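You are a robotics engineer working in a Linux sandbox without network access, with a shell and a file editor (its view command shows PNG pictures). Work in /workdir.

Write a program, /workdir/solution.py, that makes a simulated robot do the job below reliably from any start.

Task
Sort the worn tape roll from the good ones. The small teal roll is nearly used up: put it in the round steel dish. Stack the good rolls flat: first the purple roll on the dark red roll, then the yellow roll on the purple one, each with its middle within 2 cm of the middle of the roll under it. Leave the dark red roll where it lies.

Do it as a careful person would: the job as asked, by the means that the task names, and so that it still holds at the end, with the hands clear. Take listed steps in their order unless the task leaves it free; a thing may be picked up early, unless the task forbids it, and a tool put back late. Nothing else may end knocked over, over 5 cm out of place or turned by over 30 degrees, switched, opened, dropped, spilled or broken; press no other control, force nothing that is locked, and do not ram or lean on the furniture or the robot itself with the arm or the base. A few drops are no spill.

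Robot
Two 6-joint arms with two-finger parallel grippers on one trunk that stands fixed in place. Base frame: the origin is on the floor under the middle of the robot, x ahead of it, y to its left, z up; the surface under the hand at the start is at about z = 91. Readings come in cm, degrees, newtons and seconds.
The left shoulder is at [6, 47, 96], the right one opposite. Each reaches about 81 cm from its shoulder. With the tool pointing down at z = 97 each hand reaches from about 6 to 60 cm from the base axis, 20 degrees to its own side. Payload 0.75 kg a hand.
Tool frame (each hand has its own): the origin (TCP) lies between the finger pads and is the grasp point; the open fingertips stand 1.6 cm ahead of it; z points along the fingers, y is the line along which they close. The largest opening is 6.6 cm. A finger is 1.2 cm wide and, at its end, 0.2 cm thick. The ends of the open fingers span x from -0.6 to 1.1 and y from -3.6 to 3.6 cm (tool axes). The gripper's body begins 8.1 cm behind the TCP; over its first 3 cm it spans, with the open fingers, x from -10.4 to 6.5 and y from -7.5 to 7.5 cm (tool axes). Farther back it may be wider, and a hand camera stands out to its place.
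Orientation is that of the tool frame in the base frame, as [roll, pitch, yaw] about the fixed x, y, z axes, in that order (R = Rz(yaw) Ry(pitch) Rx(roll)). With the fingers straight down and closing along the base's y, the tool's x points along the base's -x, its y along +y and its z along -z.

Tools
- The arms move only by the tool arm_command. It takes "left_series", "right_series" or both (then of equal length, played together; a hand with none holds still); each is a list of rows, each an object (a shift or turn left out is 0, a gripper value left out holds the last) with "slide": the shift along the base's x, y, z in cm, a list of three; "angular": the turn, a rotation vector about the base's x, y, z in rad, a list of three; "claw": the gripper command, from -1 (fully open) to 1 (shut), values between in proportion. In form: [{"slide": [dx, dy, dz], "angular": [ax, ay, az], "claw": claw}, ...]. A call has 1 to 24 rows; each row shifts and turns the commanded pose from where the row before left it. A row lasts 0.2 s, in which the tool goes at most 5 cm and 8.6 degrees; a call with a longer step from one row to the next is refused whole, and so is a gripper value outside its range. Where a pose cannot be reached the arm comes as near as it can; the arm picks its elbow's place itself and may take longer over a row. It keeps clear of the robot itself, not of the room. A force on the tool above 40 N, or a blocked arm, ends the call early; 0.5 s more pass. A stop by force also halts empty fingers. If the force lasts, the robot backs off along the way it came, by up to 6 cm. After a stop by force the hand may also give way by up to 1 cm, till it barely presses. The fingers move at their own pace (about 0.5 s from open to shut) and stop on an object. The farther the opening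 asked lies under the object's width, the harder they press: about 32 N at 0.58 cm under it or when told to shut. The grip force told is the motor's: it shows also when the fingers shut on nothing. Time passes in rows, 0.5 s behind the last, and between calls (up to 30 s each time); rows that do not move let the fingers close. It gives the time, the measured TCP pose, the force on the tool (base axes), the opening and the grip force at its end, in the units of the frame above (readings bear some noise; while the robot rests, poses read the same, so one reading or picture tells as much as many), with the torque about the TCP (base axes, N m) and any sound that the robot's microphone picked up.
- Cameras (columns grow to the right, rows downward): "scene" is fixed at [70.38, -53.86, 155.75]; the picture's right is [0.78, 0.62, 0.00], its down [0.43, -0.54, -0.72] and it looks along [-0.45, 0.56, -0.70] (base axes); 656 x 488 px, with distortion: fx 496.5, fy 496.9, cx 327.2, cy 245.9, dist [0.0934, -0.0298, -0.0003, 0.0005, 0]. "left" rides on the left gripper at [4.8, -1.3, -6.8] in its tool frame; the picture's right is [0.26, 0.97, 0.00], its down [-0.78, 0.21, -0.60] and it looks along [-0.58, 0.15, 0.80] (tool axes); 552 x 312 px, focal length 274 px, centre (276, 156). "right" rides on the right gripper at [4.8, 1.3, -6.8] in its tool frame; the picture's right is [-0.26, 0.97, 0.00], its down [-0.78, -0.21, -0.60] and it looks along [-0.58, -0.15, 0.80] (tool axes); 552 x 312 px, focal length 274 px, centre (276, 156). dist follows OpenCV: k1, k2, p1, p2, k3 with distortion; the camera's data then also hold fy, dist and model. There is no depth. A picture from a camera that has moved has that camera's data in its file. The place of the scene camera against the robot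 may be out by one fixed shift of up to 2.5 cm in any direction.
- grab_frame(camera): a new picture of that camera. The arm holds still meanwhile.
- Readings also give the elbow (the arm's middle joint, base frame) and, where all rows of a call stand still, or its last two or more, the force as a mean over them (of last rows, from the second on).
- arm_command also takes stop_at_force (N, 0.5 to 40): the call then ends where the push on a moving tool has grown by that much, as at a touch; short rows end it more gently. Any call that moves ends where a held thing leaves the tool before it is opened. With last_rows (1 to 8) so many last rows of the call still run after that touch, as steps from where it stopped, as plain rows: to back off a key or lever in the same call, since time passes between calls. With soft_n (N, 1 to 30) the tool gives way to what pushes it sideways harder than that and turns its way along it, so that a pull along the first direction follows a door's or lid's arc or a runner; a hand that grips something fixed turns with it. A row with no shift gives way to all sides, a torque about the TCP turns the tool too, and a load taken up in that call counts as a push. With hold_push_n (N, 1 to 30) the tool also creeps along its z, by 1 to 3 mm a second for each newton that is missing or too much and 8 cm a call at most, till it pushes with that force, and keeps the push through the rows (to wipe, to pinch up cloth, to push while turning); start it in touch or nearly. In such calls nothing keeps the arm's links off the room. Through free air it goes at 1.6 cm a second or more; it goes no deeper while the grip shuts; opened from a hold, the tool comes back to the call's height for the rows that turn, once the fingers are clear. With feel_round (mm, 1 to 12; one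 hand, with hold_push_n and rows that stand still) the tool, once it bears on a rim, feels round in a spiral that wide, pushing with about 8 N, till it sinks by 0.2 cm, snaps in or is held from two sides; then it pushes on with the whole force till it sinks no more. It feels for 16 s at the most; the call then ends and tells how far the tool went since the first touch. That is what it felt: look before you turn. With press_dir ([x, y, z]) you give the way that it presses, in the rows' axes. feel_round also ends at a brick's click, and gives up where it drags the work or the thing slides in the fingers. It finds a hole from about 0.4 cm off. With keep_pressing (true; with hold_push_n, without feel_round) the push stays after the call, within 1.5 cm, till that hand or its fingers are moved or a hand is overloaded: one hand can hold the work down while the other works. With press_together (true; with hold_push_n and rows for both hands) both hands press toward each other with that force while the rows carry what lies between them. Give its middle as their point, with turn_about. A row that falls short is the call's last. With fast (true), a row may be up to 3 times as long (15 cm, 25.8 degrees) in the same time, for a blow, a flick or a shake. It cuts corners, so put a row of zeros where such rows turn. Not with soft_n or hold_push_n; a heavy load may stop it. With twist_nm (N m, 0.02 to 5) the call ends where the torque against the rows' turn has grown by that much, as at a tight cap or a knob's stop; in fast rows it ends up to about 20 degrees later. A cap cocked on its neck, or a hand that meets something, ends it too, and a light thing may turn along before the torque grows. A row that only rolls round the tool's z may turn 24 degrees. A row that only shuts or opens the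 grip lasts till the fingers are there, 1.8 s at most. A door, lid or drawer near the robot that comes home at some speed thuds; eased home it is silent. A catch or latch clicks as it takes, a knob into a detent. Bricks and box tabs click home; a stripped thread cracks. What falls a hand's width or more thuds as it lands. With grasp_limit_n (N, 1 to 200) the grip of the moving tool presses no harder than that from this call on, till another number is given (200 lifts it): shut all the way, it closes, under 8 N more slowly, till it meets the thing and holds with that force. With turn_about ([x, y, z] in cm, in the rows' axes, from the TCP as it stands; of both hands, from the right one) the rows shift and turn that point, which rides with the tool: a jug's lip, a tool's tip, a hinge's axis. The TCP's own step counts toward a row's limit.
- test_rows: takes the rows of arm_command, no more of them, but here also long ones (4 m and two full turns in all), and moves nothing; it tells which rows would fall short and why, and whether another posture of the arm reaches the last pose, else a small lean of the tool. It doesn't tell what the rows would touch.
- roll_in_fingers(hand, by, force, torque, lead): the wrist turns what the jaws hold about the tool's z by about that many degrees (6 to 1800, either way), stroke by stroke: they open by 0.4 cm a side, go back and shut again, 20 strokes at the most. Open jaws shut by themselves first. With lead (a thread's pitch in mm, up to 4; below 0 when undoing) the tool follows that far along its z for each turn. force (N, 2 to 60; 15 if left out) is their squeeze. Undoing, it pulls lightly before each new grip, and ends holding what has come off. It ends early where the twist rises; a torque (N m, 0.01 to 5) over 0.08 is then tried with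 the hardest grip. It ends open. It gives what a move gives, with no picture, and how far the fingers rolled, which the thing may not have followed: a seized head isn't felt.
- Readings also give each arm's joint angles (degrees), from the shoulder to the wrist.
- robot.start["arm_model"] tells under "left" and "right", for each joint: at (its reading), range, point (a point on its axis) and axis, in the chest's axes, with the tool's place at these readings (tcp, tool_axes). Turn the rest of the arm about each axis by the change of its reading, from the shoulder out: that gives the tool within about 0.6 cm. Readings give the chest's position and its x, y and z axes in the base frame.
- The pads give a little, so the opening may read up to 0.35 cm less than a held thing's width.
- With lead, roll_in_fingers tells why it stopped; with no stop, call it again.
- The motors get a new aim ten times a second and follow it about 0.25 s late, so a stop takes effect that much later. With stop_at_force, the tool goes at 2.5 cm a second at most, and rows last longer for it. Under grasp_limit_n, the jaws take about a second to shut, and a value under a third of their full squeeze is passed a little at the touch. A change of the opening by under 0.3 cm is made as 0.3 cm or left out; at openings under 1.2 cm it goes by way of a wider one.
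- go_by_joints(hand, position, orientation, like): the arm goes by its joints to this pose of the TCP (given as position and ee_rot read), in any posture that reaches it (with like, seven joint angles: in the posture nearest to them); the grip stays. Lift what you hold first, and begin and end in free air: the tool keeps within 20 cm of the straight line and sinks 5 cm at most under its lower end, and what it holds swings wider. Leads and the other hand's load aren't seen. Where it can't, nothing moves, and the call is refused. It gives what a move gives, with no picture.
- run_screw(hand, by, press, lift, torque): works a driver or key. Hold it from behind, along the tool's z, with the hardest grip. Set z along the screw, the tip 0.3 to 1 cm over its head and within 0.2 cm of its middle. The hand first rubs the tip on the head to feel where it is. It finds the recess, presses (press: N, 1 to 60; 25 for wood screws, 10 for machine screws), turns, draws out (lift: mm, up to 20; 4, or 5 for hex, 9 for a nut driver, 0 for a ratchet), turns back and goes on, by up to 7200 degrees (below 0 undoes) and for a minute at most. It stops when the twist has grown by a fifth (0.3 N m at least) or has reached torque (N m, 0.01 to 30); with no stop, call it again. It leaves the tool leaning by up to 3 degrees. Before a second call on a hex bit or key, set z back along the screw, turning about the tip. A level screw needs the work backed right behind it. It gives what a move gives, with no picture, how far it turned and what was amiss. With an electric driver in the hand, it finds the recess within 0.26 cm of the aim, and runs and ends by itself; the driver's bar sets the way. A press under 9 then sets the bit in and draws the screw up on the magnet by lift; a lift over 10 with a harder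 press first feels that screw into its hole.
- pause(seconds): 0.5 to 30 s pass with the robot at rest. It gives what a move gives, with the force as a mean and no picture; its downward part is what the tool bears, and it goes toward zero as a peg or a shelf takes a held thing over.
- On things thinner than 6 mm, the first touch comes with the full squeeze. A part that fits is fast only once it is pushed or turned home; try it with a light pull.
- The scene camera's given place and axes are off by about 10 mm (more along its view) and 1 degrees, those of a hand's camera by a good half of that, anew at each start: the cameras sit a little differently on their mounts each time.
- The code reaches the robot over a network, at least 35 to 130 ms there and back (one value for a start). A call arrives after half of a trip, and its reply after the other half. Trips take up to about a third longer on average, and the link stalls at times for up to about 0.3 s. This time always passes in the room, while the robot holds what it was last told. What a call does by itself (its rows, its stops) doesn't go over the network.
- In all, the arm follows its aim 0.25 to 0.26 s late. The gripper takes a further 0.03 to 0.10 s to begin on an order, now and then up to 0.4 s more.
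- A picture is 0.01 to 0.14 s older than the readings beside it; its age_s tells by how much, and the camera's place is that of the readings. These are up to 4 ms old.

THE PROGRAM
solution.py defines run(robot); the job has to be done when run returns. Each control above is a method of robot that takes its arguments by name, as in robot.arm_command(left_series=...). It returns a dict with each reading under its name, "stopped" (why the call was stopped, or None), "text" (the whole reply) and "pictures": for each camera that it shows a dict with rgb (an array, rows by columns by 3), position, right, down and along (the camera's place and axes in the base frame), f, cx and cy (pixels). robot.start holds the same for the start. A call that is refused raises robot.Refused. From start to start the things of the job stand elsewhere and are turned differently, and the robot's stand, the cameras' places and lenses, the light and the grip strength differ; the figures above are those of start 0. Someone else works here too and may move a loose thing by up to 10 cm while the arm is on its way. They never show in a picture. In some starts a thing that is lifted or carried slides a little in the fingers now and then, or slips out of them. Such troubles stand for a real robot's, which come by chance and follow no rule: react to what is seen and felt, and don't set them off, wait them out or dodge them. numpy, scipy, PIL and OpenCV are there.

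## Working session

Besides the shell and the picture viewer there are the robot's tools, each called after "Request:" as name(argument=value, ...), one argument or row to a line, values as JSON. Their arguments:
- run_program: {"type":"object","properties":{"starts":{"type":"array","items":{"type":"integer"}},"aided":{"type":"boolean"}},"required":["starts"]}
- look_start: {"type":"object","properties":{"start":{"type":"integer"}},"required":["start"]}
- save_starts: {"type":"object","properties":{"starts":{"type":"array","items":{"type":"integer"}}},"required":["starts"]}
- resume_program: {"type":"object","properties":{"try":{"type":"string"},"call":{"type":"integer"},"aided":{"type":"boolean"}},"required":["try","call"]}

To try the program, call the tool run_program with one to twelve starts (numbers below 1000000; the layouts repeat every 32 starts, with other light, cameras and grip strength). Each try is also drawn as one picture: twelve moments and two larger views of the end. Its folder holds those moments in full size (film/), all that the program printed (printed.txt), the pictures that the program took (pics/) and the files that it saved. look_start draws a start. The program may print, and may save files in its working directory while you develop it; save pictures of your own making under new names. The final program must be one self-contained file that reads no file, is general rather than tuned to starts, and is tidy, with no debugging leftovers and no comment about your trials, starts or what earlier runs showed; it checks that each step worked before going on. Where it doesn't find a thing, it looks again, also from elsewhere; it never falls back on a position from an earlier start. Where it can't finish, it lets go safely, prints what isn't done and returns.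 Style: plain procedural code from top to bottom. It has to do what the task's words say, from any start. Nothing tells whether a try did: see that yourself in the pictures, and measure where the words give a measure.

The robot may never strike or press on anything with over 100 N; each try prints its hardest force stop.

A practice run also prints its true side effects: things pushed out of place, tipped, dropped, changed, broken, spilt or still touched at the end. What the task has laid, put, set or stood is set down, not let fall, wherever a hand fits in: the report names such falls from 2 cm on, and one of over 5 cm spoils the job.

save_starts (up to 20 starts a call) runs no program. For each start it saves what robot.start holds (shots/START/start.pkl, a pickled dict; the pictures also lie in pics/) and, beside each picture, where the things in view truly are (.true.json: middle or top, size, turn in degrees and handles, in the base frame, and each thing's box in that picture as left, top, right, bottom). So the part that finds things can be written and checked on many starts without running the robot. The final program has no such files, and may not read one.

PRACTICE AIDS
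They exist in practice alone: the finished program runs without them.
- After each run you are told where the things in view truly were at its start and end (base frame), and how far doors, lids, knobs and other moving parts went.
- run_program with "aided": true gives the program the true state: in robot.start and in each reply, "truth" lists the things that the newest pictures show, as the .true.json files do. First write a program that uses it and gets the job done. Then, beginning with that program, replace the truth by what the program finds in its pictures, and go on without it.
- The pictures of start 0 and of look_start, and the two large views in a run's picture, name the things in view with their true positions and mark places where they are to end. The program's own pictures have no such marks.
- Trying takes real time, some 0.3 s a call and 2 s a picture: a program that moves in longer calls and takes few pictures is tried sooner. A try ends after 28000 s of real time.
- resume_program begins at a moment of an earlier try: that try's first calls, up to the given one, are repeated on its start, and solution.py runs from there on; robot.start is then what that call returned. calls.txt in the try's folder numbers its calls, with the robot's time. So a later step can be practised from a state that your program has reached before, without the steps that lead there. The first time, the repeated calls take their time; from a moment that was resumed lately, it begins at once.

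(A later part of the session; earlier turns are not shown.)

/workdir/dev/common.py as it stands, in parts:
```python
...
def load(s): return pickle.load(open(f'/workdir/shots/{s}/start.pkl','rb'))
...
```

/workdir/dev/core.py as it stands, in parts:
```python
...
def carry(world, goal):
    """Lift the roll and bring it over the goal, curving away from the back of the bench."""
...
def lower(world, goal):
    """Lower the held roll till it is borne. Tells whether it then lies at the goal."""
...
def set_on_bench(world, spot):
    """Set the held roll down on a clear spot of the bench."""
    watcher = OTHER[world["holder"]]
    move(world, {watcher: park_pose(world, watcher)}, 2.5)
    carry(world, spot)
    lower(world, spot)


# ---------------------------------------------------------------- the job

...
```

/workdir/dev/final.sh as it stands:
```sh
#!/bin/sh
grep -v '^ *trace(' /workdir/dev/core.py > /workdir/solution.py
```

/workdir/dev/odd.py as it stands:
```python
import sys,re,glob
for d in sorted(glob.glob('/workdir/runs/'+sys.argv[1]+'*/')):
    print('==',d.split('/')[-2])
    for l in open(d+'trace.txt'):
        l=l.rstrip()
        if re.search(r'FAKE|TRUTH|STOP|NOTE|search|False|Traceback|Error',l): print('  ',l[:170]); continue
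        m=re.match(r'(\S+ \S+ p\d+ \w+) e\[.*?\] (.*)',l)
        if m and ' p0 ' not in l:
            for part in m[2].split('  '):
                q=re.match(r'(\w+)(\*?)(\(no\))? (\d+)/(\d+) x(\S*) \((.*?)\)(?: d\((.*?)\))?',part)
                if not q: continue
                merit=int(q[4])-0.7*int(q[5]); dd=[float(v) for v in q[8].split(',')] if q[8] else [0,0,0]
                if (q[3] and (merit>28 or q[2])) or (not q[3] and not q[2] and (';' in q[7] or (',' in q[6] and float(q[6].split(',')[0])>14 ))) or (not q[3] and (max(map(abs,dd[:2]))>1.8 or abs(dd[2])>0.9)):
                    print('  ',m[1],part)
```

```bash
cd /workdir && python3 dev/odd.py 018 | cut -c1-190; grep -B6 -A6 STOP runs/018_start124/trace.txt | cut -c1-330; echo; grep -B3 -A9 TRUTH runs/018_start116/trace.txt | cut -c1-260
```

```text
== 018_start112
   79s #68 STOP stopped in row 4 (right hand): the held thing left the tool; the commanded pose is now the measured one
   152s #132 STOP stopped in row 7 (right hand): the held thing left the tool; the commanded pose is now the measured one
== 018_start113
== 018_start114
== 018_start115
== 018_start116
   8s #2 search purple open [6.61, 6.61]
   79s #70 TRUTH purple moved [32.3, -15.1, 92.2] -> [32.1, -14.4, 92.2] tilt 0
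== 018_start119
   86s #73 STOP stopped in row 5 (right hand): the held thing left the tool; the commanded pose is now the measured one
   138s #117 p27 right teal 49/21 x85,0 (49.3,17.4,94.8|-0.0,1,-1) d(0.1,-0.3,0.0)
== 018_start124
   61s #49 p12 right yellow 42/9 x37,1 (54.5,-21.2,93.4|1.1,2,-3) d(0.0,-0.3,0.0)
   108s #92 p23 right yellow 54/6 x38,37 (54.1,-21.4,93.4|-2.7,-9,11) d(-0.4,-0.5,0.0)
   143s #125 STOP stopped in row 3 (right hand): the force on the tool passed its limit at 40 N (the readings are from after the stop); the commanded pose is now the measure
== 018_start132
== 018_start133
   117s #102 plan yellow purple False {cost=21.00 hand=right skew=20 lean=15} [42.0 -2.0 93.4 0.0 0.0] open [6.6, 6.6]
   160s #145 p29 left purple 26/4 x33,1 (46.6,10.1,95.8|0.8,-2,-6) d(0.1,0.2,0.0)
   214s #190 p41 right teal 22/12 x24,12 (46.5,28.3,94.8|5.5,-1,-12) d(0.2,0.1,0.0)
== 018_start141
== 018_start151
== 018_start156
   64s #50 p12 right yellow 60/10 x23,23 (54.6,-21.2,93.4|-2.1,-10,7) d(0.1,-0.3,0.0)
   114s #94 p23 right yellow 65/7 x23,23 (54.2,-21.3,93.4|-1.9,-7,6) d(-0.3,-0.4,0.0)
133s #115 p29 left e[0.0 0.3 0.1 -2.2 1.3 -0.3] yellow* 77/13 x0 (55.0,-8.4,99.7;1,-0) d(-0.1,-0.4,-0.0)  purple 33/0 x1 (54.7,-8.4,95.8|-0.2,1,3) d(-0.2,-0.4,0.0)  teal 44/7 x1 (53.8,12.7,94.8|0.3,1,-3) d(-0.4,-0.4,0.0)  red 24/0 x2 (54.8,-8.4,93.4|-1.1,-2,0) d(-0.2,-0.4,0.0)
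133s #115 aim True [-0.0 0.0 0.0 0.0 0.0] open [1.52, 6.56]
      descend 1.5>0.55f-2 0.9>1.01f11 -0.1>0.01f16 -0.1>0.01f17 -0.6>-0.08f-9
138s #121 p30 right e[-0.3 -0.1 0.3 0.8 -2.1 0.1] yellow* 71/3 x (54.6,-8.5,98.2;1,-0) d(-0.1,-0.4,0.0) T1
138s #121 lowered True [-0.1 -0.1 0.0 0.6 -0.5] open [1.52, 6.56]
138s #121 let go yellow open [1.52, 6.56]
143s #125 STOP stopped in row 3 (right hand): the force on the tool passed its limit at 40 N (the readings are from after the stop); the commanded pose is now the measured one
143s #126 p31 right e[-0.3 -0.1 0.2 0.4 -2.3 0.1] yellow 101/0 x0 (54.6,-8.6,98.2|0.0,1,0) d(-0.1,-0.5,0.0)
146s #128 p32 left e[0.0 0.4 0.1 -2.6 1.2 -0.3] yellow 144/0 x0 (54.6,-8.5,98.2|0.1,1,1) d(-0.1,-0.4,0.0)  purple 32/0 x1 (54.7,-8.4,95.8|-0.2,1,4) d(-0.2,-0.4,0.0)  teal 49/8 x1 (53.8,12.6,94.8|0.2,1,-3) d(-0.4,-0.5,0.0)  red 27/2 x0 (54.8,-8.5,93.4|-0.2,-3,0) d(-0.2,-0.5,0.0)
152s #131 p33 right e[-0.3 -0.4 0.1 -0.9 -2.2 -0.9] yellow 137/4 x3 (54.6,-8.4,98.2|0.6,-1,0) d(-0.1,-0.3,0.0)  purple 32/0 x0 (54.7,-8.4,95.8|0.4,0,-0) d(-0.2,-0.4,0.0)  teal 105/19 x1 (53.9,12.6,94.8|0.5,1,0) d(-0.3,-0.5,0.0)  red 31/0 x1 (54.8,-8.3,93.4|-1.4,0,1) d(-0.2,-0.3,0.0)
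155s #133 p34 left e[0.0 0.1 -0.1 -2.2 0.6 -0.7] yellow 60/2 x1 (54.6,-8.4,98.2|0.5,1,0) d(-0.1,-0.3,0.0)  purple 34/0 x2 (54.6,-8.3,95.8|-0.5,1,6) d(-0.3,-0.3,0.0)  teal 96/17 x1 (53.9,12.8,94.8|0.2,-1,-2) d(-0.3,-0.3,0.0)  red 27/1 x0 (54.8,-8.3,93.4|-0.4,-0,0) d(-0.2,-0.3,0.0)  dish 58/0 x0 (53.7,11.8,95.2|0.0,0,0) d(-0.3,-0.
158s #135 p35 right e[-0.4 -0.2 -0.1 -0.2 -2.1 -1.1] yellow 36/2 x1 (54.5,-8.3,98.2|0.2,-1,2) d(-0.2,-0.2,0.0)  teal 77/30 x2 (53.9,12.7,94.8|0.5,1,-1) d(-0.3,-0.4,0.0)  red 25/1 x1 (54.9,-8.2,93.4|0.4,-0,-1) d(-0.1,-0.2,0.0)  dish 65/0 x0 (53.7,11.7,95.2|0.0,0,0) d(-0.3,-0.3,0.0)
162s #137 p36 left e[0.0 0.3 -0.1 -2.2 1.0 -0.6] yellow 141/0 x1 (54.5,-8.4,98.2|-0.1,1,-0) d(-0.2,-0.3,0.0)  purple 32/0 x0 (54.6,-8.3,95.8|-0.4,2,3) d(-0.3,-0.3,0.0)  teal 45/8 x1 (53.9,12.6,94.8|0.1,1,-2) d(-0.3,-0.5,0.0)  red 27/0 x0 (54.9,-8.3,93.4|-0.4,-0,-0) d(-0.1,-0.3,0.0)

      descend 4.3>0.51f6 3.8>0.92f7 2.9>0.94f8 1.9>1.05f7 0.9>0.54f7 0.3>0.27f7
77s #69 p17 right e[0.1 0.1 -0.3 -3.8 -2.9 0.1] purple 78/2 x0 (32.1,-15.0,93.4|-0.1,0,-1) d(-0.2,0.1,0.0)
77s #69 grip off [0.1 -0.2 -0.1] open [4.41, 6.54]
79s #70 TRUTH purple moved [32.3, -15.1, 92.2] -> [32.1, -14.4, 92.2] tilt 0
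79s #70 pick purple True open [1.68, 6.54]
82s #73 p18 right e[0.1 0.1 -0.3 -3.8 -2.9 0.1] purple* 63/1 x (32.0,-14.4,97.7;-0,-1) d(-0.3,0.1,0.0) T1
88s #77 p19 right e[0.1 0.1 -0.3 -3.8 -2.9 0.1] purple* 61/1 x (44.9,-7.8,97.4;2,-0) d(-0.1,0.1,0.1) T2
88s #78 p20 left e[-0.1 -0.4 -0.5 2.3 -0.3 -2.4] purple* 79/1 x1 (45.0,-7.8,97.3;2,-0) d(-0.0,0.1,0.0) T2  red 21/0 x0 (45.0,-7.9,93.4|0.1,1,-1) d(-0.0,0.1,0.0)
88s #78 aim True [0.1 -0.0 0.0 0.0 0.0] open [1.65, 6.54]
      descend 1.6>0.88f-6 0.7>0.28f-1 0.4>-0.02f5 0.4>0.28f6 0.2>0.14f10 0.0>0.02f16 -0.0>0.04f18 -0.6>-0.01f4 -0.2>-0.04f-2 -0.2>-0.07f-5
97s #89 p21 right e[0.1 0.1 -0.3 -3.3 -2.5 0.1] purple* 61/0 x (45.0,-7.6,95.8;-0,-0) d(-0.0,0.1,0.0) T1
97s #89 lowered True [0.0 0.3 0.0 -0.2 -0.1] open [1.65, 6.54]
97s #89 let go purple open [1.65, 6.54]
```

```bash
cd /workdir && cat dev/calls.py; python3 - <<'E'
import pickle,numpy as np
st,log=pickle.load(open('/workdir/runs/018_start124/log.pkl','rb'))
for i in range(116,129):
    n,kw,r=log[i]
    if n!='arm_command': print(i+1,n); continue
    for h in ('right',):
        rows=kw.get(h+'_series')
        if rows: print(i+1,len(rows),np.round(np.sum([x.get('slide',[0,0,0]) for x in rows],0),2),np.round(np.degrees(np.sum([x.get('angular',[0,0,0]) for x in rows],0)),1),rows[0].get('claw'),'|',r[h+'_position'],r[h+'_ee_rot'],'F',r[h+'_wrist_force'],'J',r[h+'_joint angles'],r['time'])
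print(log[124][2]['text'][:900])
E
```

```text
import sys,pickle,glob,numpy as np
from scipy.spatial.transform import Rotation as Ro
st,log=pickle.load(open(glob.glob(f'/workdir/runs/{sys.argv[1]}')[0]+'/log.pkl','rb'))
a,b=int(sys.argv[2]),int(sys.argv[3]); last=st
np.set_printoptions(precision=2,suppress=True,linewidth=200)
for i,(n,kw,rep) in enumerate(log,1):
    if n=='grab_frame':
        if a<=i<=b: print(i,'grab',kw)
        continue
    if a<=i<=b:
        for h in ('left','right'):
            rows=kw.get(h+'_series')
            if rows:
                s=sum(np.array(r.get('slide',[0,0,0])) for r in rows); w=np.degrees(sum(np.array(r.get('angular',[0,0,0.])) for r in rows))
                R=lambda r:Ro.from_euler('xyz',r[h+'_ee_rot'],degrees=True)
                print(i,h[0],len(rows),'cmd',s,w.round(1),'got',np.subtract(rep[h+'_position'],last[h+'_position']),np.degrees((R(rep)*R(last).inv()).as_rotvec()).round(1),'F',rep[h+'_wrist_force'],'J',rep[h+'_joint angles'],rep['stopped'] or '')
    last=rep
117 1 [-0.12 -0.15 -0.57] [-0.4  0.5 -0.2] None | [51.97, -6.98, 97.67] [-179.4, -17.6, 58.0] F [15.6, 11.4, 10.7] J [39.0, 45.3, 0.0, 37.3, 6.3, 80.9, 160.7] 135.5
118 1 [ 0.   0.  -0.3] [0. 0. 0.] None | [51.97, -6.99, 97.66] [-179.5, -17.7, 58.0] F [24.1, 18.8, 15.9] J [39.0, 45.1, 0.0, 37.7, 6.3, 80.6, 160.7] 136.2
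119 1 [ 0.   0.  -0.3] [0. 0. 0.] None | [51.98, -6.98, 97.65] [-179.5, -17.9, 58.0] F [23.6, 17.6, 16.8] J [39.0, 44.9, 0.0, 38.3, 6.3, 80.1, 160.7] 137.0
120 1 [0.  0.  0.6] [0. 0. 0.] None | [51.79, -7.1, 97.73] [-179.4, -17.3, 58.0] F [-23.0, -19.8, -8.9] J [39.0, 44.9, 0.0, 37.9, 6.2, 81.0, 160.8] 137.7
121 grab_frame
122 2 [0 0 0] [0. 0. 0.] -0.303030303030303 | [51.77, -7.11, 97.77] [-179.3, -17.2, 58.0] F [-25.8, -20.7, -9.6] J [39.1, 45.0, 0.0, 37.7, 6.2, 81.3, 160.8] 139.2
123 6 [-0.98 -0.79  5.  ] [0. 0. 0.] None | [51.0, -7.75, 102.06] [-179.1, -16.5, 58.1] F [-16.8, -14.5, -10.6] J [39.1, 45.7, 0.0, 27.8, 6.2, 91.1, 161.8] 140.9
124 3 [-0.21 -0.15  0.71] [ 0.5 -0.5 -0.1] None | [50.94, -7.75, 101.84] [-179.0, -16.3, 58.0] F [24.8, 20.4, 9.3] J [39.1, 45.5, 0.0, 28.6, 6.2, 90.7, 161.8] 142.1
125 3 [-0.15 -0.15  0.93] [ 0.6 -0.7 -0.1] None | [50.82, -7.75, 101.95] [-178.9, -16.5, 57.9] F [-14.3, -10.6, -7.6] J [39.1, 44.9, 0.0, 29.5, 6.3, 90.2, 161.8] 143.2
126 grab_frame
127 11 [-17.56 -29.14  10.8 ] [  5.7  -4.2 -18. ] None | [33.71, -36.88, 113.29] [-178.4, -23.7, 39.9] F [10.7, 3.4, 4.8] J [11.8, -24.6, 0.0, 103.4, 12.5, 80.9, 151.7] 146.4
128 grab_frame
129 11 [11.06 14.2   1.43] [ 29.1 -25.1  16.9] None | [44.22, -22.93, 114.62] [-176.9, -61.8, 55.9] F [-12.3, -6.3, -4.8] J [16.9, -9.9, 0.0, 104.8, 55.2, 46.5, 113.6] 149.9
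time: 143.2
left_position: [46.94, 7.47, 114.54]
left_ee_rot: [-176.1, -63.6, -70.0]
left_wrist_force: [-0.6, 1.4, -0.7]
left_ft_torque: [0.09, 0.04, -0.12]
left_opening: 6.56
left_gripper_force: 0.0
left_joint angles: [34.7, 9.5, 0.0, 82.8, 48.4, 38.2, 121.6]
left_elbow: [14.89, 40.79, 124.58]
right_position: [50.82, -7.75, 101.95]
right_ee_rot: [-178.9, -16.5, 57.9]
right_wrist_force: [-14.3, -10.6, -7.6]
right_ft_torque: [0.23, -0.45, -0.11]
right_opening: 4.32
right_gripper_force: 0.0
right_joint angles: [39.1, 44.9, 0.0, 29.5, 6.3, 90.2, 161.8]
right_elbow: [25.7, -31.0, 113.01]
right joints allow a turn about the tool's z of: [10.0, -330.0]
chest position: [0.0, -0.02, 96.0]
chest axes: [[1.0, 0.0, 0.0], [0.0, 1.0, 0.0], [0.0, 0.0, 1.0]]
stops so far: 1, the hardest at 40 N
stopped in row 3 (right hand): the force on the tool passed its limit at 40 N (the readings are from after th
```

```bash
cd /workdir && python3 - <<'E'
import pickle,numpy as np,glob
rows=[]
for d in sorted(glob.glob('runs/01[0-8]_*/log.pkl')+glob.glob('runs/009_*/log.pkl')):
    st,log=pickle.load(open(d,'rb'))
    for i,(n,kw,r) in enumerate(log,1):
        if n!='arm_command': continue
        for h in ('left','right'):
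            if h+'_series' in kw:
                s=np.sum([x.get('slide',[0,0,0]) for x in kw[h+'_series']],0)
                rows.append((d.split('/')[1],i,h,r[h+'_joint angles'][3],np.linalg.norm(r[h+'_wrist_force']),s[2],r[h+'_position'][2],r[h+'_opening'],len(kw[h+'_series'])))
e=np.array([r[3] for r in rows]);f=np.array([r[4] for r in rows])
for a,b in ((0,20),(20,25),(25,28),(28,31),(31,35),(35,40),(40,45),(45,50),(50,60),(60,200)):
    m=(e>=a)&(e<b)
    if m.any(): print(a,b,m.sum(),'F med %.0f p90 %.0f max %.0f'%(np.median(f[m]),np.percentile(f[m],90),f[m].max()))
for r in sorted(rows,key=lambda r:r[3])[:22]: print(r[0],r[1],r[2],'elbow',r[3],'F %.0f'%r[4],'dz %.1f'%r[5],'z',r[6],'open',r[7],'n',r[8])
print()
for r in sorted(rows,key=lambda r:-r[4])[:12]: print(r[0],r[1],r[2],'elbow',r[3],'F %.0f'%r[4],'dz %.1f'%r[5],'z',r[6],'open',r[7],'n',r[8])
E
```

```text
25 28 25 F med 24 p90 32 max 34
28 31 117 F med 20 p90 35 max 38
31 35 81 F med 30 p90 34 max 38
35 40 69 F med 31 p90 35 max 40
40 45 149 F med 27 p90 34 max 40
45 50 250 F med 25 p90 32 max 38
50 60 576 F med 23 p90 29 max 36
60 200 7165 F med 10 p90 19 max 29
011_start45 130 right elbow 25.5 F 32 dz 2.5 z 103.81 open 4.33 n 4
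015_start109 129 right elbow 26.1 F 34 dz 2.4 z 103.92 open 4.29 n 4
016_start109 186 left elbow 26.5 F 26 dz 2.6 z 103.37 open 4.29 n 4
015_start109 247 left elbow 26.6 F 9 dz 2.9 z 100.61 open 4.39 n 4
017_start40 229 right elbow 26.6 F 33 dz 1.5 z 108.97 open 4.27 n 4
010_start23 223 right elbow 26.8 F 24 dz 1.0 z 103.55 open 4.29 n 3
016_start109 123 right elbow 26.8 F 32 dz 2.5 z 102.59 open 1.36 n 4
015_start109 233 left elbow 27.3 F 32 dz -0.7 z 99.88 open 1.69 n 6
018_start132 124 right elbow 27.3 F 31 dz 5.0 z 103.27 open 4.26 n 6
010_start25 147 right elbow 27.5 F 32 dz 0.0 z 99.08 open 1.27 n 7
017_start41 48 right elbow 27.5 F 10 dz 2.0 z 100.77 open 1.22 n 3
016_start109 170 left elbow 27.6 F 14 dz -1.5 z 100.56 open 1.5 n 6
017_start40 67 right elbow 27.6 F 7 dz 1.2 z 101.37 open 4.03 n 3
017_start42 61 right elbow 27.6 F 10 dz 2.3 z 100.35 open 4.08 n 4
017_start43 62 right elbow 27.6 F 8 dz 1.1 z 100.52 open 4.09 n 3
011_start27 124 right elbow 27.7 F 29 dz 5.0 z 103.89 open 4.32 n 6
011_start36 125 right elbow 27.7 F 4 dz 0.0 z 98.18 open 4.32 n 2
011_start45 119 right elbow 27.7 F 31 dz -0.1 z 99.41 open 1.8 n 6
017_start41 66 right elbow 27.7 F 8 dz 1.9 z 100.88 open 4.0 n 4
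011_start60 127 right elbow 27.8 F 10 dz 2.6 z 103.12 open 4.34 n 4
012_start35 184 right elbow 27.8 F 24 dz 5.0 z 104.08 open 4.29 n 6
017_start40 218 right elbow 27.8 F 30 dz -1.6 z 103.38 open 1.21 n 4

018_start151 130 right elbow 35.3 F 40 dz 0.8 z 101.48 open 4.28 n 3
010_start24 68 left elbow 41.8 F 40 dz 2.2 z 96.59 open 4.38 n 3
010_start24 67 left elbow 40.5 F 40 dz -0.0 z 94.45 open 4.38 n 3
013_start38 188 right elbow 29.4 F 38 dz 0.6 z 103.48 open 1.21 n 3
010_start24 70 left elbow 46.4 F 38 dz -1.0 z 95.7 open 4.38 n 2
011_start60 123 right elbow 30.1 F 38 dz 0.4 z 98.03 open 1.43 n 1
011_start60 112 right elbow 31.2 F 38 dz -0.6 z 98.52 open 1.43 n 5
010_start23 80 left elbow 30.5 F 38 dz 7.8 z 100.12 open 1.83 n 8
011_start60 122 right elbow 31.0 F 37 dz 0.7 z 97.7 open 1.43 n 1
010_start24 65 left elbow 29.3 F 37 dz -8.0 z 96.73 open 4.38 n 7
010_start26 148 right elbow 36.6 F 37 dz 2.1 z 101.4 open 1.3 n 4
017_start44 64 right elbow 28.7 F 37 dz 1.9 z 98.6 open 4.0 n 4
```

```bash
cd /workdir && python3 - <<'E'
p='/workdir/dev/core.py'
s=open(p).read()
old='''    carry(world, spot)
    lower(world, spot)
'''
new='''    carry(world, spot)
    for _ in range(3):
        if lower(world, spot):
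            return
'''
assert s.count(old)==1
open(p,'w').write(s.replace(old,new))
E
python3 - <<'E'
import pickle,numpy as np,glob
n=0;seen=set()
for d in sorted(glob.glob('/workdir/runs/*/log.pkl')):
    try: st,log=pickle.load(open(d,'rb'))
    except Exception as e: continue
    n+=1; seen.add(d.split('/')[-2].split('start')[1])
    last={}
    for i,r in enumerate([st]+[x[2] for x in log]):
        ts=r.get('truth') or []
        for t in ts:
            if t['name']=='tape roll' or 'centre' not in t or 'lead' in t['name']: continue
            if sum(u['name']==t['name'] for u in ts)>1 or ('wrench' in t['name'] and t['centre'][1]<-55): continue
            k=t['name']
            if k in last and np.linalg.norm(np.subtract(t['centre'],last[k]))>1.0: print(d.split('/')[-2],i,k,last[k],t['centre'])
            last[k]=t['centre']
print(n,'runs',len(seen),'starts')
E
grep -l TRUTH runs/0{07,08,09,10,11,18}*/trace.txt | xargs grep TRUTH | cut -c1-140
```

```text
60 runs 57 starts
runs/007_start28/trace.txt:87s #66 TRUTH purple moved [54.1, -7.7, 94.6] -> [52.4, -6.4, 94.6] tilt 0
runs/007_start5/trace.txt:124s #105 TRUTH yellow moved [51.0, -17.0, 92.2] -> [51.4, -16.4, 92.2] tilt 0
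runs/007_start5/trace.txt:220s #191 TRUTH purple moved [46.8, 9.6, 94.6] -> [47.3, 10.7, 94.6] tilt 0
runs/007_start5/trace.txt:235s #206 TRUTH yellow moved [46.4, 10.0, 97.6] -> [46.5, 10.4, 97.0] tilt 0
runs/008_start10/trace.txt:147s #126 TRUTH purple moved [45.2, -7.8, 94.6] -> [43.8, -7.2, 94.6] tilt 0
runs/008_start10/trace.txt:147s #126 TRUTH yellow moved [45.6, -7.7, 97.0] -> [44.4, -7.2, 97.0] tilt 0
runs/008_start12/trace.txt:25s #18 TRUTH teal moved [32.2, -1.0, 92.2] -> [32.3, -1.6, 92.2] tilt 0
runs/008_start12/trace.txt:48s #39 TRUTH teal moved [38.4, 18.3, 93.6] -> [39.5, 18.8, 93.6] tilt 0
runs/010_start23/trace.txt:99s #79 TRUTH purple moved [41.5, -11.9, 92.2] -> [41.4, -12.5, 92.3] tilt 1
runs/011_start27/trace.txt:148s #123 TRUTH yellow moved [42.3, 6.3, 97.6] -> [42.3, 6.4, 97.0] tilt 0
runs/011_start29/trace.txt:141s #122 TRUTH yellow moved [49.9, -8.4, 97.5] -> [49.6, -8.9, 97.0] tilt 0
runs/018_start116/trace.txt:79s #70 TRUTH purple moved [32.3, -15.1, 92.2] -> [32.1, -14.4, 92.2] tilt 0
```

```bash
cd /workdir && sh dev/final.sh && python3 -m py_compile solution.py && wc -l solution.py && awk 'length>120{print FILENAME": "FNR": "length}' solution.py; grep -n "trace\|open(\|truth" solution.py; sed -n '/^# -* choosing a grip/,$p' solution.py
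```

```text
1049 solution.py
# ---------------------------------------------------------------- choosing a grip

def grip_pose(world, hand, name, pose, lean, skew=SKEWS[0]):
    """The hand's pose with the roll's wall between its fingers, on the side nearer the robot."""
    upright = tilt_matrix(pose) @ hand_axes(world, hand, pose, 0, skew)
    axes = tilt_matrix(pose, 12) @ hand_axes(world, hand, pose, lean, skew)
    slant = np.clip(np.degrees(np.arcsin(upright[:, 0] @ axes[:, 2])), -45, 45)
    depth = 1.8 - 0.025 * max(abs(slant) - LEANS[0], 0)
    ahead = 0.55 * depth * np.tan(np.radians(slant + 19))
    tip = pose[:3] + upright @ [ahead, SIDE[hand] * (wall_of(name) / 2 - radius_of(name)), depth]
    tip[2] = max(tip[2], TABLE + 0.4 + 2.2 * abs(axes[2, 1]))
    return tip - axes @ FINGERTIP, axes


def best_grip(world, name, start, goal, hands=tuple(SIDE)):
    """The grip that takes the roll from start to goal, square to its wall and with room for the outer finger."""
    options, up = [], tilt_matrix(start)[:, 2]
    for hand in hands:
        for skew in SKEWS:
            heading = hand_axes(world, hand, start, 0, skew)
            if skew != SKEWS[0] and heading[0, 0] < -0.4:
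                continue
            finger = start[:3] - SIDE[hand] * (radius_of(name) + 1.4) * heading[:, 1]
            room = room_at(world, finger, name) if start[2] < TABLE + 1.9 * HEIGHT else 9
            if apart(start, world["things"]["dish"]) < 4.5:
                room = DISH_RADIUS - 0.5 - apart(finger, world["things"]["dish"])
            for lean in LEANS:
                poses = grip_pose(world, hand, name, start, lean, skew), grip_pose(world, hand, name, goal, lean)
                spare = min(spare_reach(world, hand, *pose) for pose in poses)
                if spare > 0.3:
                    _, sideways, slant = np.degrees(np.arccos(np.minimum(np.abs(up @ poses[0][1]), 1)))
                    cost = (max(lean, slant) + 1.5 * (90 - sideways) + 0.3 * skew + 6 * max(2.5 - spare, 0)
                            + 15 * np.clip(1 - room, 0, 2) + 6 * world["missed"].count((name, hand, skew)))
                    options.append({"cost": cost, "hand": hand, "skew": skew, "lean": lean})
                if spare > 2.5:
                    break
    return min(options, key=lambda option: option["cost"], default=None)


def free_spot(world, hand, name, start, goal):
    """A clear place on the bench, in this hand's reach, from which the roll can go on to the goal."""
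    options = []
    for x in np.arange(20, 62, 2.0):
        for y in np.arange(-36, 36, 2.0):
            spot = np.array([x, y, TABLE + HEIGHT, 0, 0])
            room = room_at(world, spot, name) - radius_of(name)
            if room > 1 and cv2.pointPolygonTest(world["bench"], (x, y), False) >= 0:
                grips = best_grip(world, name, start, spot, (hand,)), best_grip(world, name, spot, goal)
                if all(grips):
                    cost = grips[0]["cost"] + grips[1]["cost"] + 0.3 * apart(spot, goal) - 8 * min(room, 3)
                    options.append((cost, spot))
    return min(options, key=lambda option: option[0], default=(0, None))[1]


# ---------------------------------------------------------------- taking and setting down

def open_width(name):
    return wall_of(name) + 2.7


def pick(world, name, grip):
    """Close in on the roll under the hand's camera and pinch its wall. Tells whether it is held."""
    hand, things = grip["hand"], world["things"]
    up = tilt_matrix(things[name], 40)[:, 2]
    slope = up / up[2]

    def target():
        return grip_pose(world, hand, name, things[name], grip["lean"], grip["skew"])

    set_opening(world, hand, open_width(name))
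    for _ in range(3):
        position, axes = target()
        move(world, {hand: (position + 4 * slope, axes)}, 0.5, pace=2.5)
        if name not in look(world, hand):
            return False
        change = np.linalg.norm(target()[0] - position)
        if change > 2.5:
            return False
        if change < 0.7:
            break
    descend(world, hand, *target(), slope=slope)
    seen = name in look(world, hand)
    off = target()[0] - hand_pose(world, hand)[0]
    if seen and np.hypot(*off[:2]) < 0.9 and off[2] > -0.7:
        set_opening(world, hand, 0)
    if abs(world["opening"][hand] - wall_of(name)) > 0.8:
        set_opening(world, hand, open_width(name))
        move(world, {hand: (position + 4 * slope, axes)}, 1.0, pace=1.5)
        return False
    world["order"].remove(name)
    world["order"].append(name)
    world.update(held=name, holder=hand, lean=grip["lean"])
    note_hold(world, things.pop(name))
    return True


def let_go(world):
    """Open just far enough to free the wall, and draw the fingers out upwards."""
    hand, name = world["holder"], world["held"]
    place_anew(world, name, held_pose(world), 1.5)
    world["held"] = None
    set_opening(world, hand, open_width(name))
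    rise(world, hand, hand_pose(world, hand)[0][2] + 5)


def carrying_pose(world, goal):
    """The hand's pose that puts the held roll level at the goal, as far as the hand may tilt."""
    top, up = world["in_hand"]
    axes = hand_axes(world, world["holder"], goal, world["lean"])
    axes = tilt_matrix(roll_pose(top, axes @ up), 12).T @ axes
    return goal[:3] + dip_of(world["held"], roll_pose(top, axes @ up)) * UP - axes @ top, axes


def clear_height(world, start, goal):
    """The height of the held roll's top at which it passes over everything between start and goal."""
    way = start[:2] + np.linspace(0, 1, 12)[:, None] * (goal[:2] - start[:2])
    tops = [pose[2] for name, pose in world["things"].items()
            if np.linalg.norm(way - pose[:2], axis=1).min() < radius_of(name) + 8]
    return max(tops + [goal[2] - HEIGHT, TABLE + 1]) + HEIGHT + 1.8


def carry(world, goal):
    """Lift the roll and bring it over the goal, curving away from the back of the bench."""
    hand, start = world["holder"], held_pose(world)
    height = clear_height(world, start, goal)
    sag = np.clip(5.5 - spare_reach(world, hand, *hand_pose(world, hand)), 0, 1.8)
    rise(world, hand, hand_pose(world, hand)[0][2] + height + sag + dip_of(world["held"], start) - start[2])
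    look(world, hand)
    if apart(start, goal) > 10:
        middle = (start + goal) / 2
        middle[0] -= np.clip(middle[0] - world["bench"][:, 0, 0].mean(), -2, 2)
        move(world, {hand: carrying_pose(world, np.r_[middle[:2], height + sag])}, 1.2, pace=2.5)
    return move(world, {hand: carrying_pose(world, np.r_[goal[:2], height])}, 0.6, pace=2.5)


def lower(world, goal):
    """Lower the held roll till it is borne. Tells whether it then lies at the goal."""
    hand = world["holder"]
    borne = descend(world, hand, *carrying_pose(world, goal), beyond=1.0)
    look(world, hand)
    return borne and abs(held_pose(world)[2] - goal[2]) < 1.0 and apart(held_pose(world), goal) < 1.4


def aim_at(world, base):
    """Where to lay the held roll on its base; in the dish, room is left for the outer finger."""
    goal = lying_on(world, base)
    if base == "dish":
        goal[:3] += 0.7 * SIDE[world["holder"]] * hand_axes(world, world["holder"], goal, 0)[:, 1]
    return goal


def set_on(world, base):
    """Set the held roll on its base, which the other hand checks first. Tells whether that worked."""
    hand, watcher = world["holder"], OTHER[world["holder"]]
    seen_from_aside = False
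    for _ in range(4):
        goal = aim_at(world, base)
        if not carry(world, goal):
            return False
        set_opening(world, watcher, FULL_OPENING)
        move(world, {watcher: view_pose(world, watcher, goal, 42, 24)}, 2.5)
        look(world, hand)
        seen = base in look(world, watcher, base == "dish")
        if seen or seen_from_aside:
            aim = aim_at(world, base)
            if spare_reach(world, hand, *carrying_pose(world, aim)) < -0.7:
                return False
            if apart(aim, goal) < 2:
                return lower(world, aim)
        else:
            carry(world, goal - np.r_[12 * hand_axes(world, hand, goal, 0, 0)[:, 0], 0, 0])
            seen_from_aside = base in look(world, watcher, base == "dish")
        move(world, {watcher: park_pose(world, watcher)}, 2.5)
        if not (seen or seen_from_aside):
            seen_from_aside = base in look(world, "scene", base == "dish")
            if not seen_from_aside:
                return False
    return False


def set_on_bench(world, spot):
    """Set the held roll down on a clear spot of the bench."""
    watcher = OTHER[world["holder"]]
    move(world, {watcher: park_pose(world, watcher)}, 2.5)
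    carry(world, spot)
    for _ in range(3):
        if lower(world, spot):
            return


# ---------------------------------------------------------------- the job

def on_top_of(world, name):
    """The rolls that lie or lean on this one, the topmost first."""
    things, later = world["things"], world["order"][:world["order"].index(name):-1]
    return [other for other in later if other in things and things[other][2] > TABLE + 1.3 * HEIGHT
            and apart(things[other], things[name]) < radius_of(other) + radius_of(name) - 1]


def in_place(world, name, base, tolerance):
    things = world["things"]
    if name not in things or base not in things or name in world["fallen"]:
        return False
    goal = lying_on(world, base)
    return apart(things[name], goal) < tolerance and abs(things[name][2] - goal[2]) < 1 and tilt_of(things[name]) < 10


def steps_left(world):
    return [(name, base) for name, base, tolerance in STEPS if not in_place(world, name, base, tolerance)]


def inspect(world, name, base):
    """Look at a roll on its base from both hands' sides, so that the map shows how it lies."""
    seen = set()
    for hand in (OTHER[world["holder"]], world["holder"]):
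        seen |= go_and_look(world, hand, lying_on(world, base), 42, 24, base == "dish")
    if name not in seen:
        search(world, name)


def locate(world, hand, name):
    """Measure a thing's place from above with the hand that is to work there. Tells whether it was there."""
    for slant, height in ((12, 27 if name == "dish" else 20), (36, 27)):
        if name in go_and_look(world, hand, world["things"][name], slant, height, name == "dish"):
            return True
    if name != "dish" and on_top_of(world, name):
        return True
    search(world, name)
    return False


def move_roll(world, name, base):
    """One attempt to bring the roll onto its base, or else to the bench, from where it can go on."""
    things, step = world["things"], (name, base)
    in_the_way = [other for thing in (name, base) if thing != "dish" for other in on_top_of(world, thing)
                  if other != name]
    name = in_the_way[0] if in_the_way else name
    steep = tilt_of(things[name]) > STEEP
    direct = not (in_the_way or steep)
    grip = best_grip(world, name, things[name], lying_on(world, base) if direct else things[name])
    hand = grip["hand"] if grip else nearer_hand(world, things[name])
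    if direct and grip and not locate(world, hand, base) or not locate(world, hand, name):
        return
    if steps_left(world)[:1] != [step] or steep != (tilt_of(things[name]) > STEEP):
        return
    start, goal = things[name].copy(), lying_on(world, base)
    grip = best_grip(world, name, start, goal)
    if not (direct and grip):
        direct, goal = False, free_spot(world, hand, name, start, goal)
        if goal is None:
            raise GiveUp(f"the {name} roll cannot be brought within reach of its place")
    grip = best_grip(world, name, start, goal, (hand,))
    if not grip:
        return
    if not pick(world, name, grip):
        world["missed"].append((name, hand, grip["skew"]))
        return
    world["fallen"].discard(name)
    if direct and set_on(world, base):
        let_go(world)
        look(world, hand)
        inspect(world, name, base)
        return
    if direct:
        goal = free_spot(world, hand, name, start, lying_on(world, base))
    set_on_bench(world, start if goal is None else goal)
    let_go(world)


def start_world(robot):
    """Calibrate the hands' cameras on their fingers, and map what the first pictures show."""
    start = robot.start
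    spread = np.r_[SCENE_SPREAD, HAND_SPREAD, HAND_SPREAD, np.zeros(2 * len(THINGS))]
    world = {"robot": robot, "things": {}, "order": list(THINGS), "fallen": set(), "missed": [],
             "held": None, "holder": "right", "read": {}, "opening": {}, "push": {}, "mount": {}, "shoulder": {},
             "error": {source: np.zeros(6) for source in ("scene", *SIDE)}, "doubt": np.diag(spread ** 2)}
    note(world, start)
    look(world, "scene", True, start["pictures"]["scene"])
    for hand in SIDE:
        world["shoulder"][hand] = np.add(start["chest position"], start["arm_model"][hand]["point"][1])
        (position, axes), picture = world["read"][hand], start["pictures"][hand]
        mount = camera_of(picture)
        mount["at"], mount["axes"] = (mount["at"] - position) @ axes, mount["axes"] @ axes
        mount["shift"] = mount_shift(mount, colour_maps(picture["rgb"]))
        world["mount"][hand] = mount
        look(world, hand, False, picture)
    return world


def find_all(world):
    for name in THINGS:
        if name not in world["things"]:
            search(world, name)


def work(world):
    """Do the first step that the map shows undone, again and again, till a last look shows all done."""
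    go_high(world, {})
    find_all(world)
    world["bench"] = cv2.convexHull(np.float32([pose[:2] for pose in world["things"].values()]))
    for _ in range(ATTEMPTS):
        try:
            find_all(world)
            if not steps_left(world):
                inspect(world, *STEPS[0][:2])
                inspect(world, *STEPS[-1][:2])
                if not steps_left(world):
                    return
            move_roll(world, *steps_left(world)[0])
        except Slipped:
            print(f"The {world['held']} roll slipped out of the fingers.")
            world["fallen"].add(world["held"])
            let_go(world)
            world["robot"].pause(seconds=2)
    raise GiveUp("too many attempts have failed")


def put_down(world):
    """Lower the held roll where it is till something bears it, and let it go."""
    position, axes = hand_pose(world, world["holder"])
    with suppress(Slipped):
        descend(world, world["holder"], position + (TABLE + HEIGHT - held_pose(world)[2]) * UP, axes, beyond=1.0)
    let_go(world)


def run(robot):
    world = start_world(robot)
    try:
        work(world)
    except (GiveUp, robot.Refused) as reason:
        print(f"Stopping: {reason}.")
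        if world["held"]:
            put_down(world)
    go_high(world, {})
    for name, base in steps_left(world):
        place = "in the dish" if base == "dish" else f"on the {base} roll"
        print(f"Not done: the {name} roll does not lie {place}.")
```

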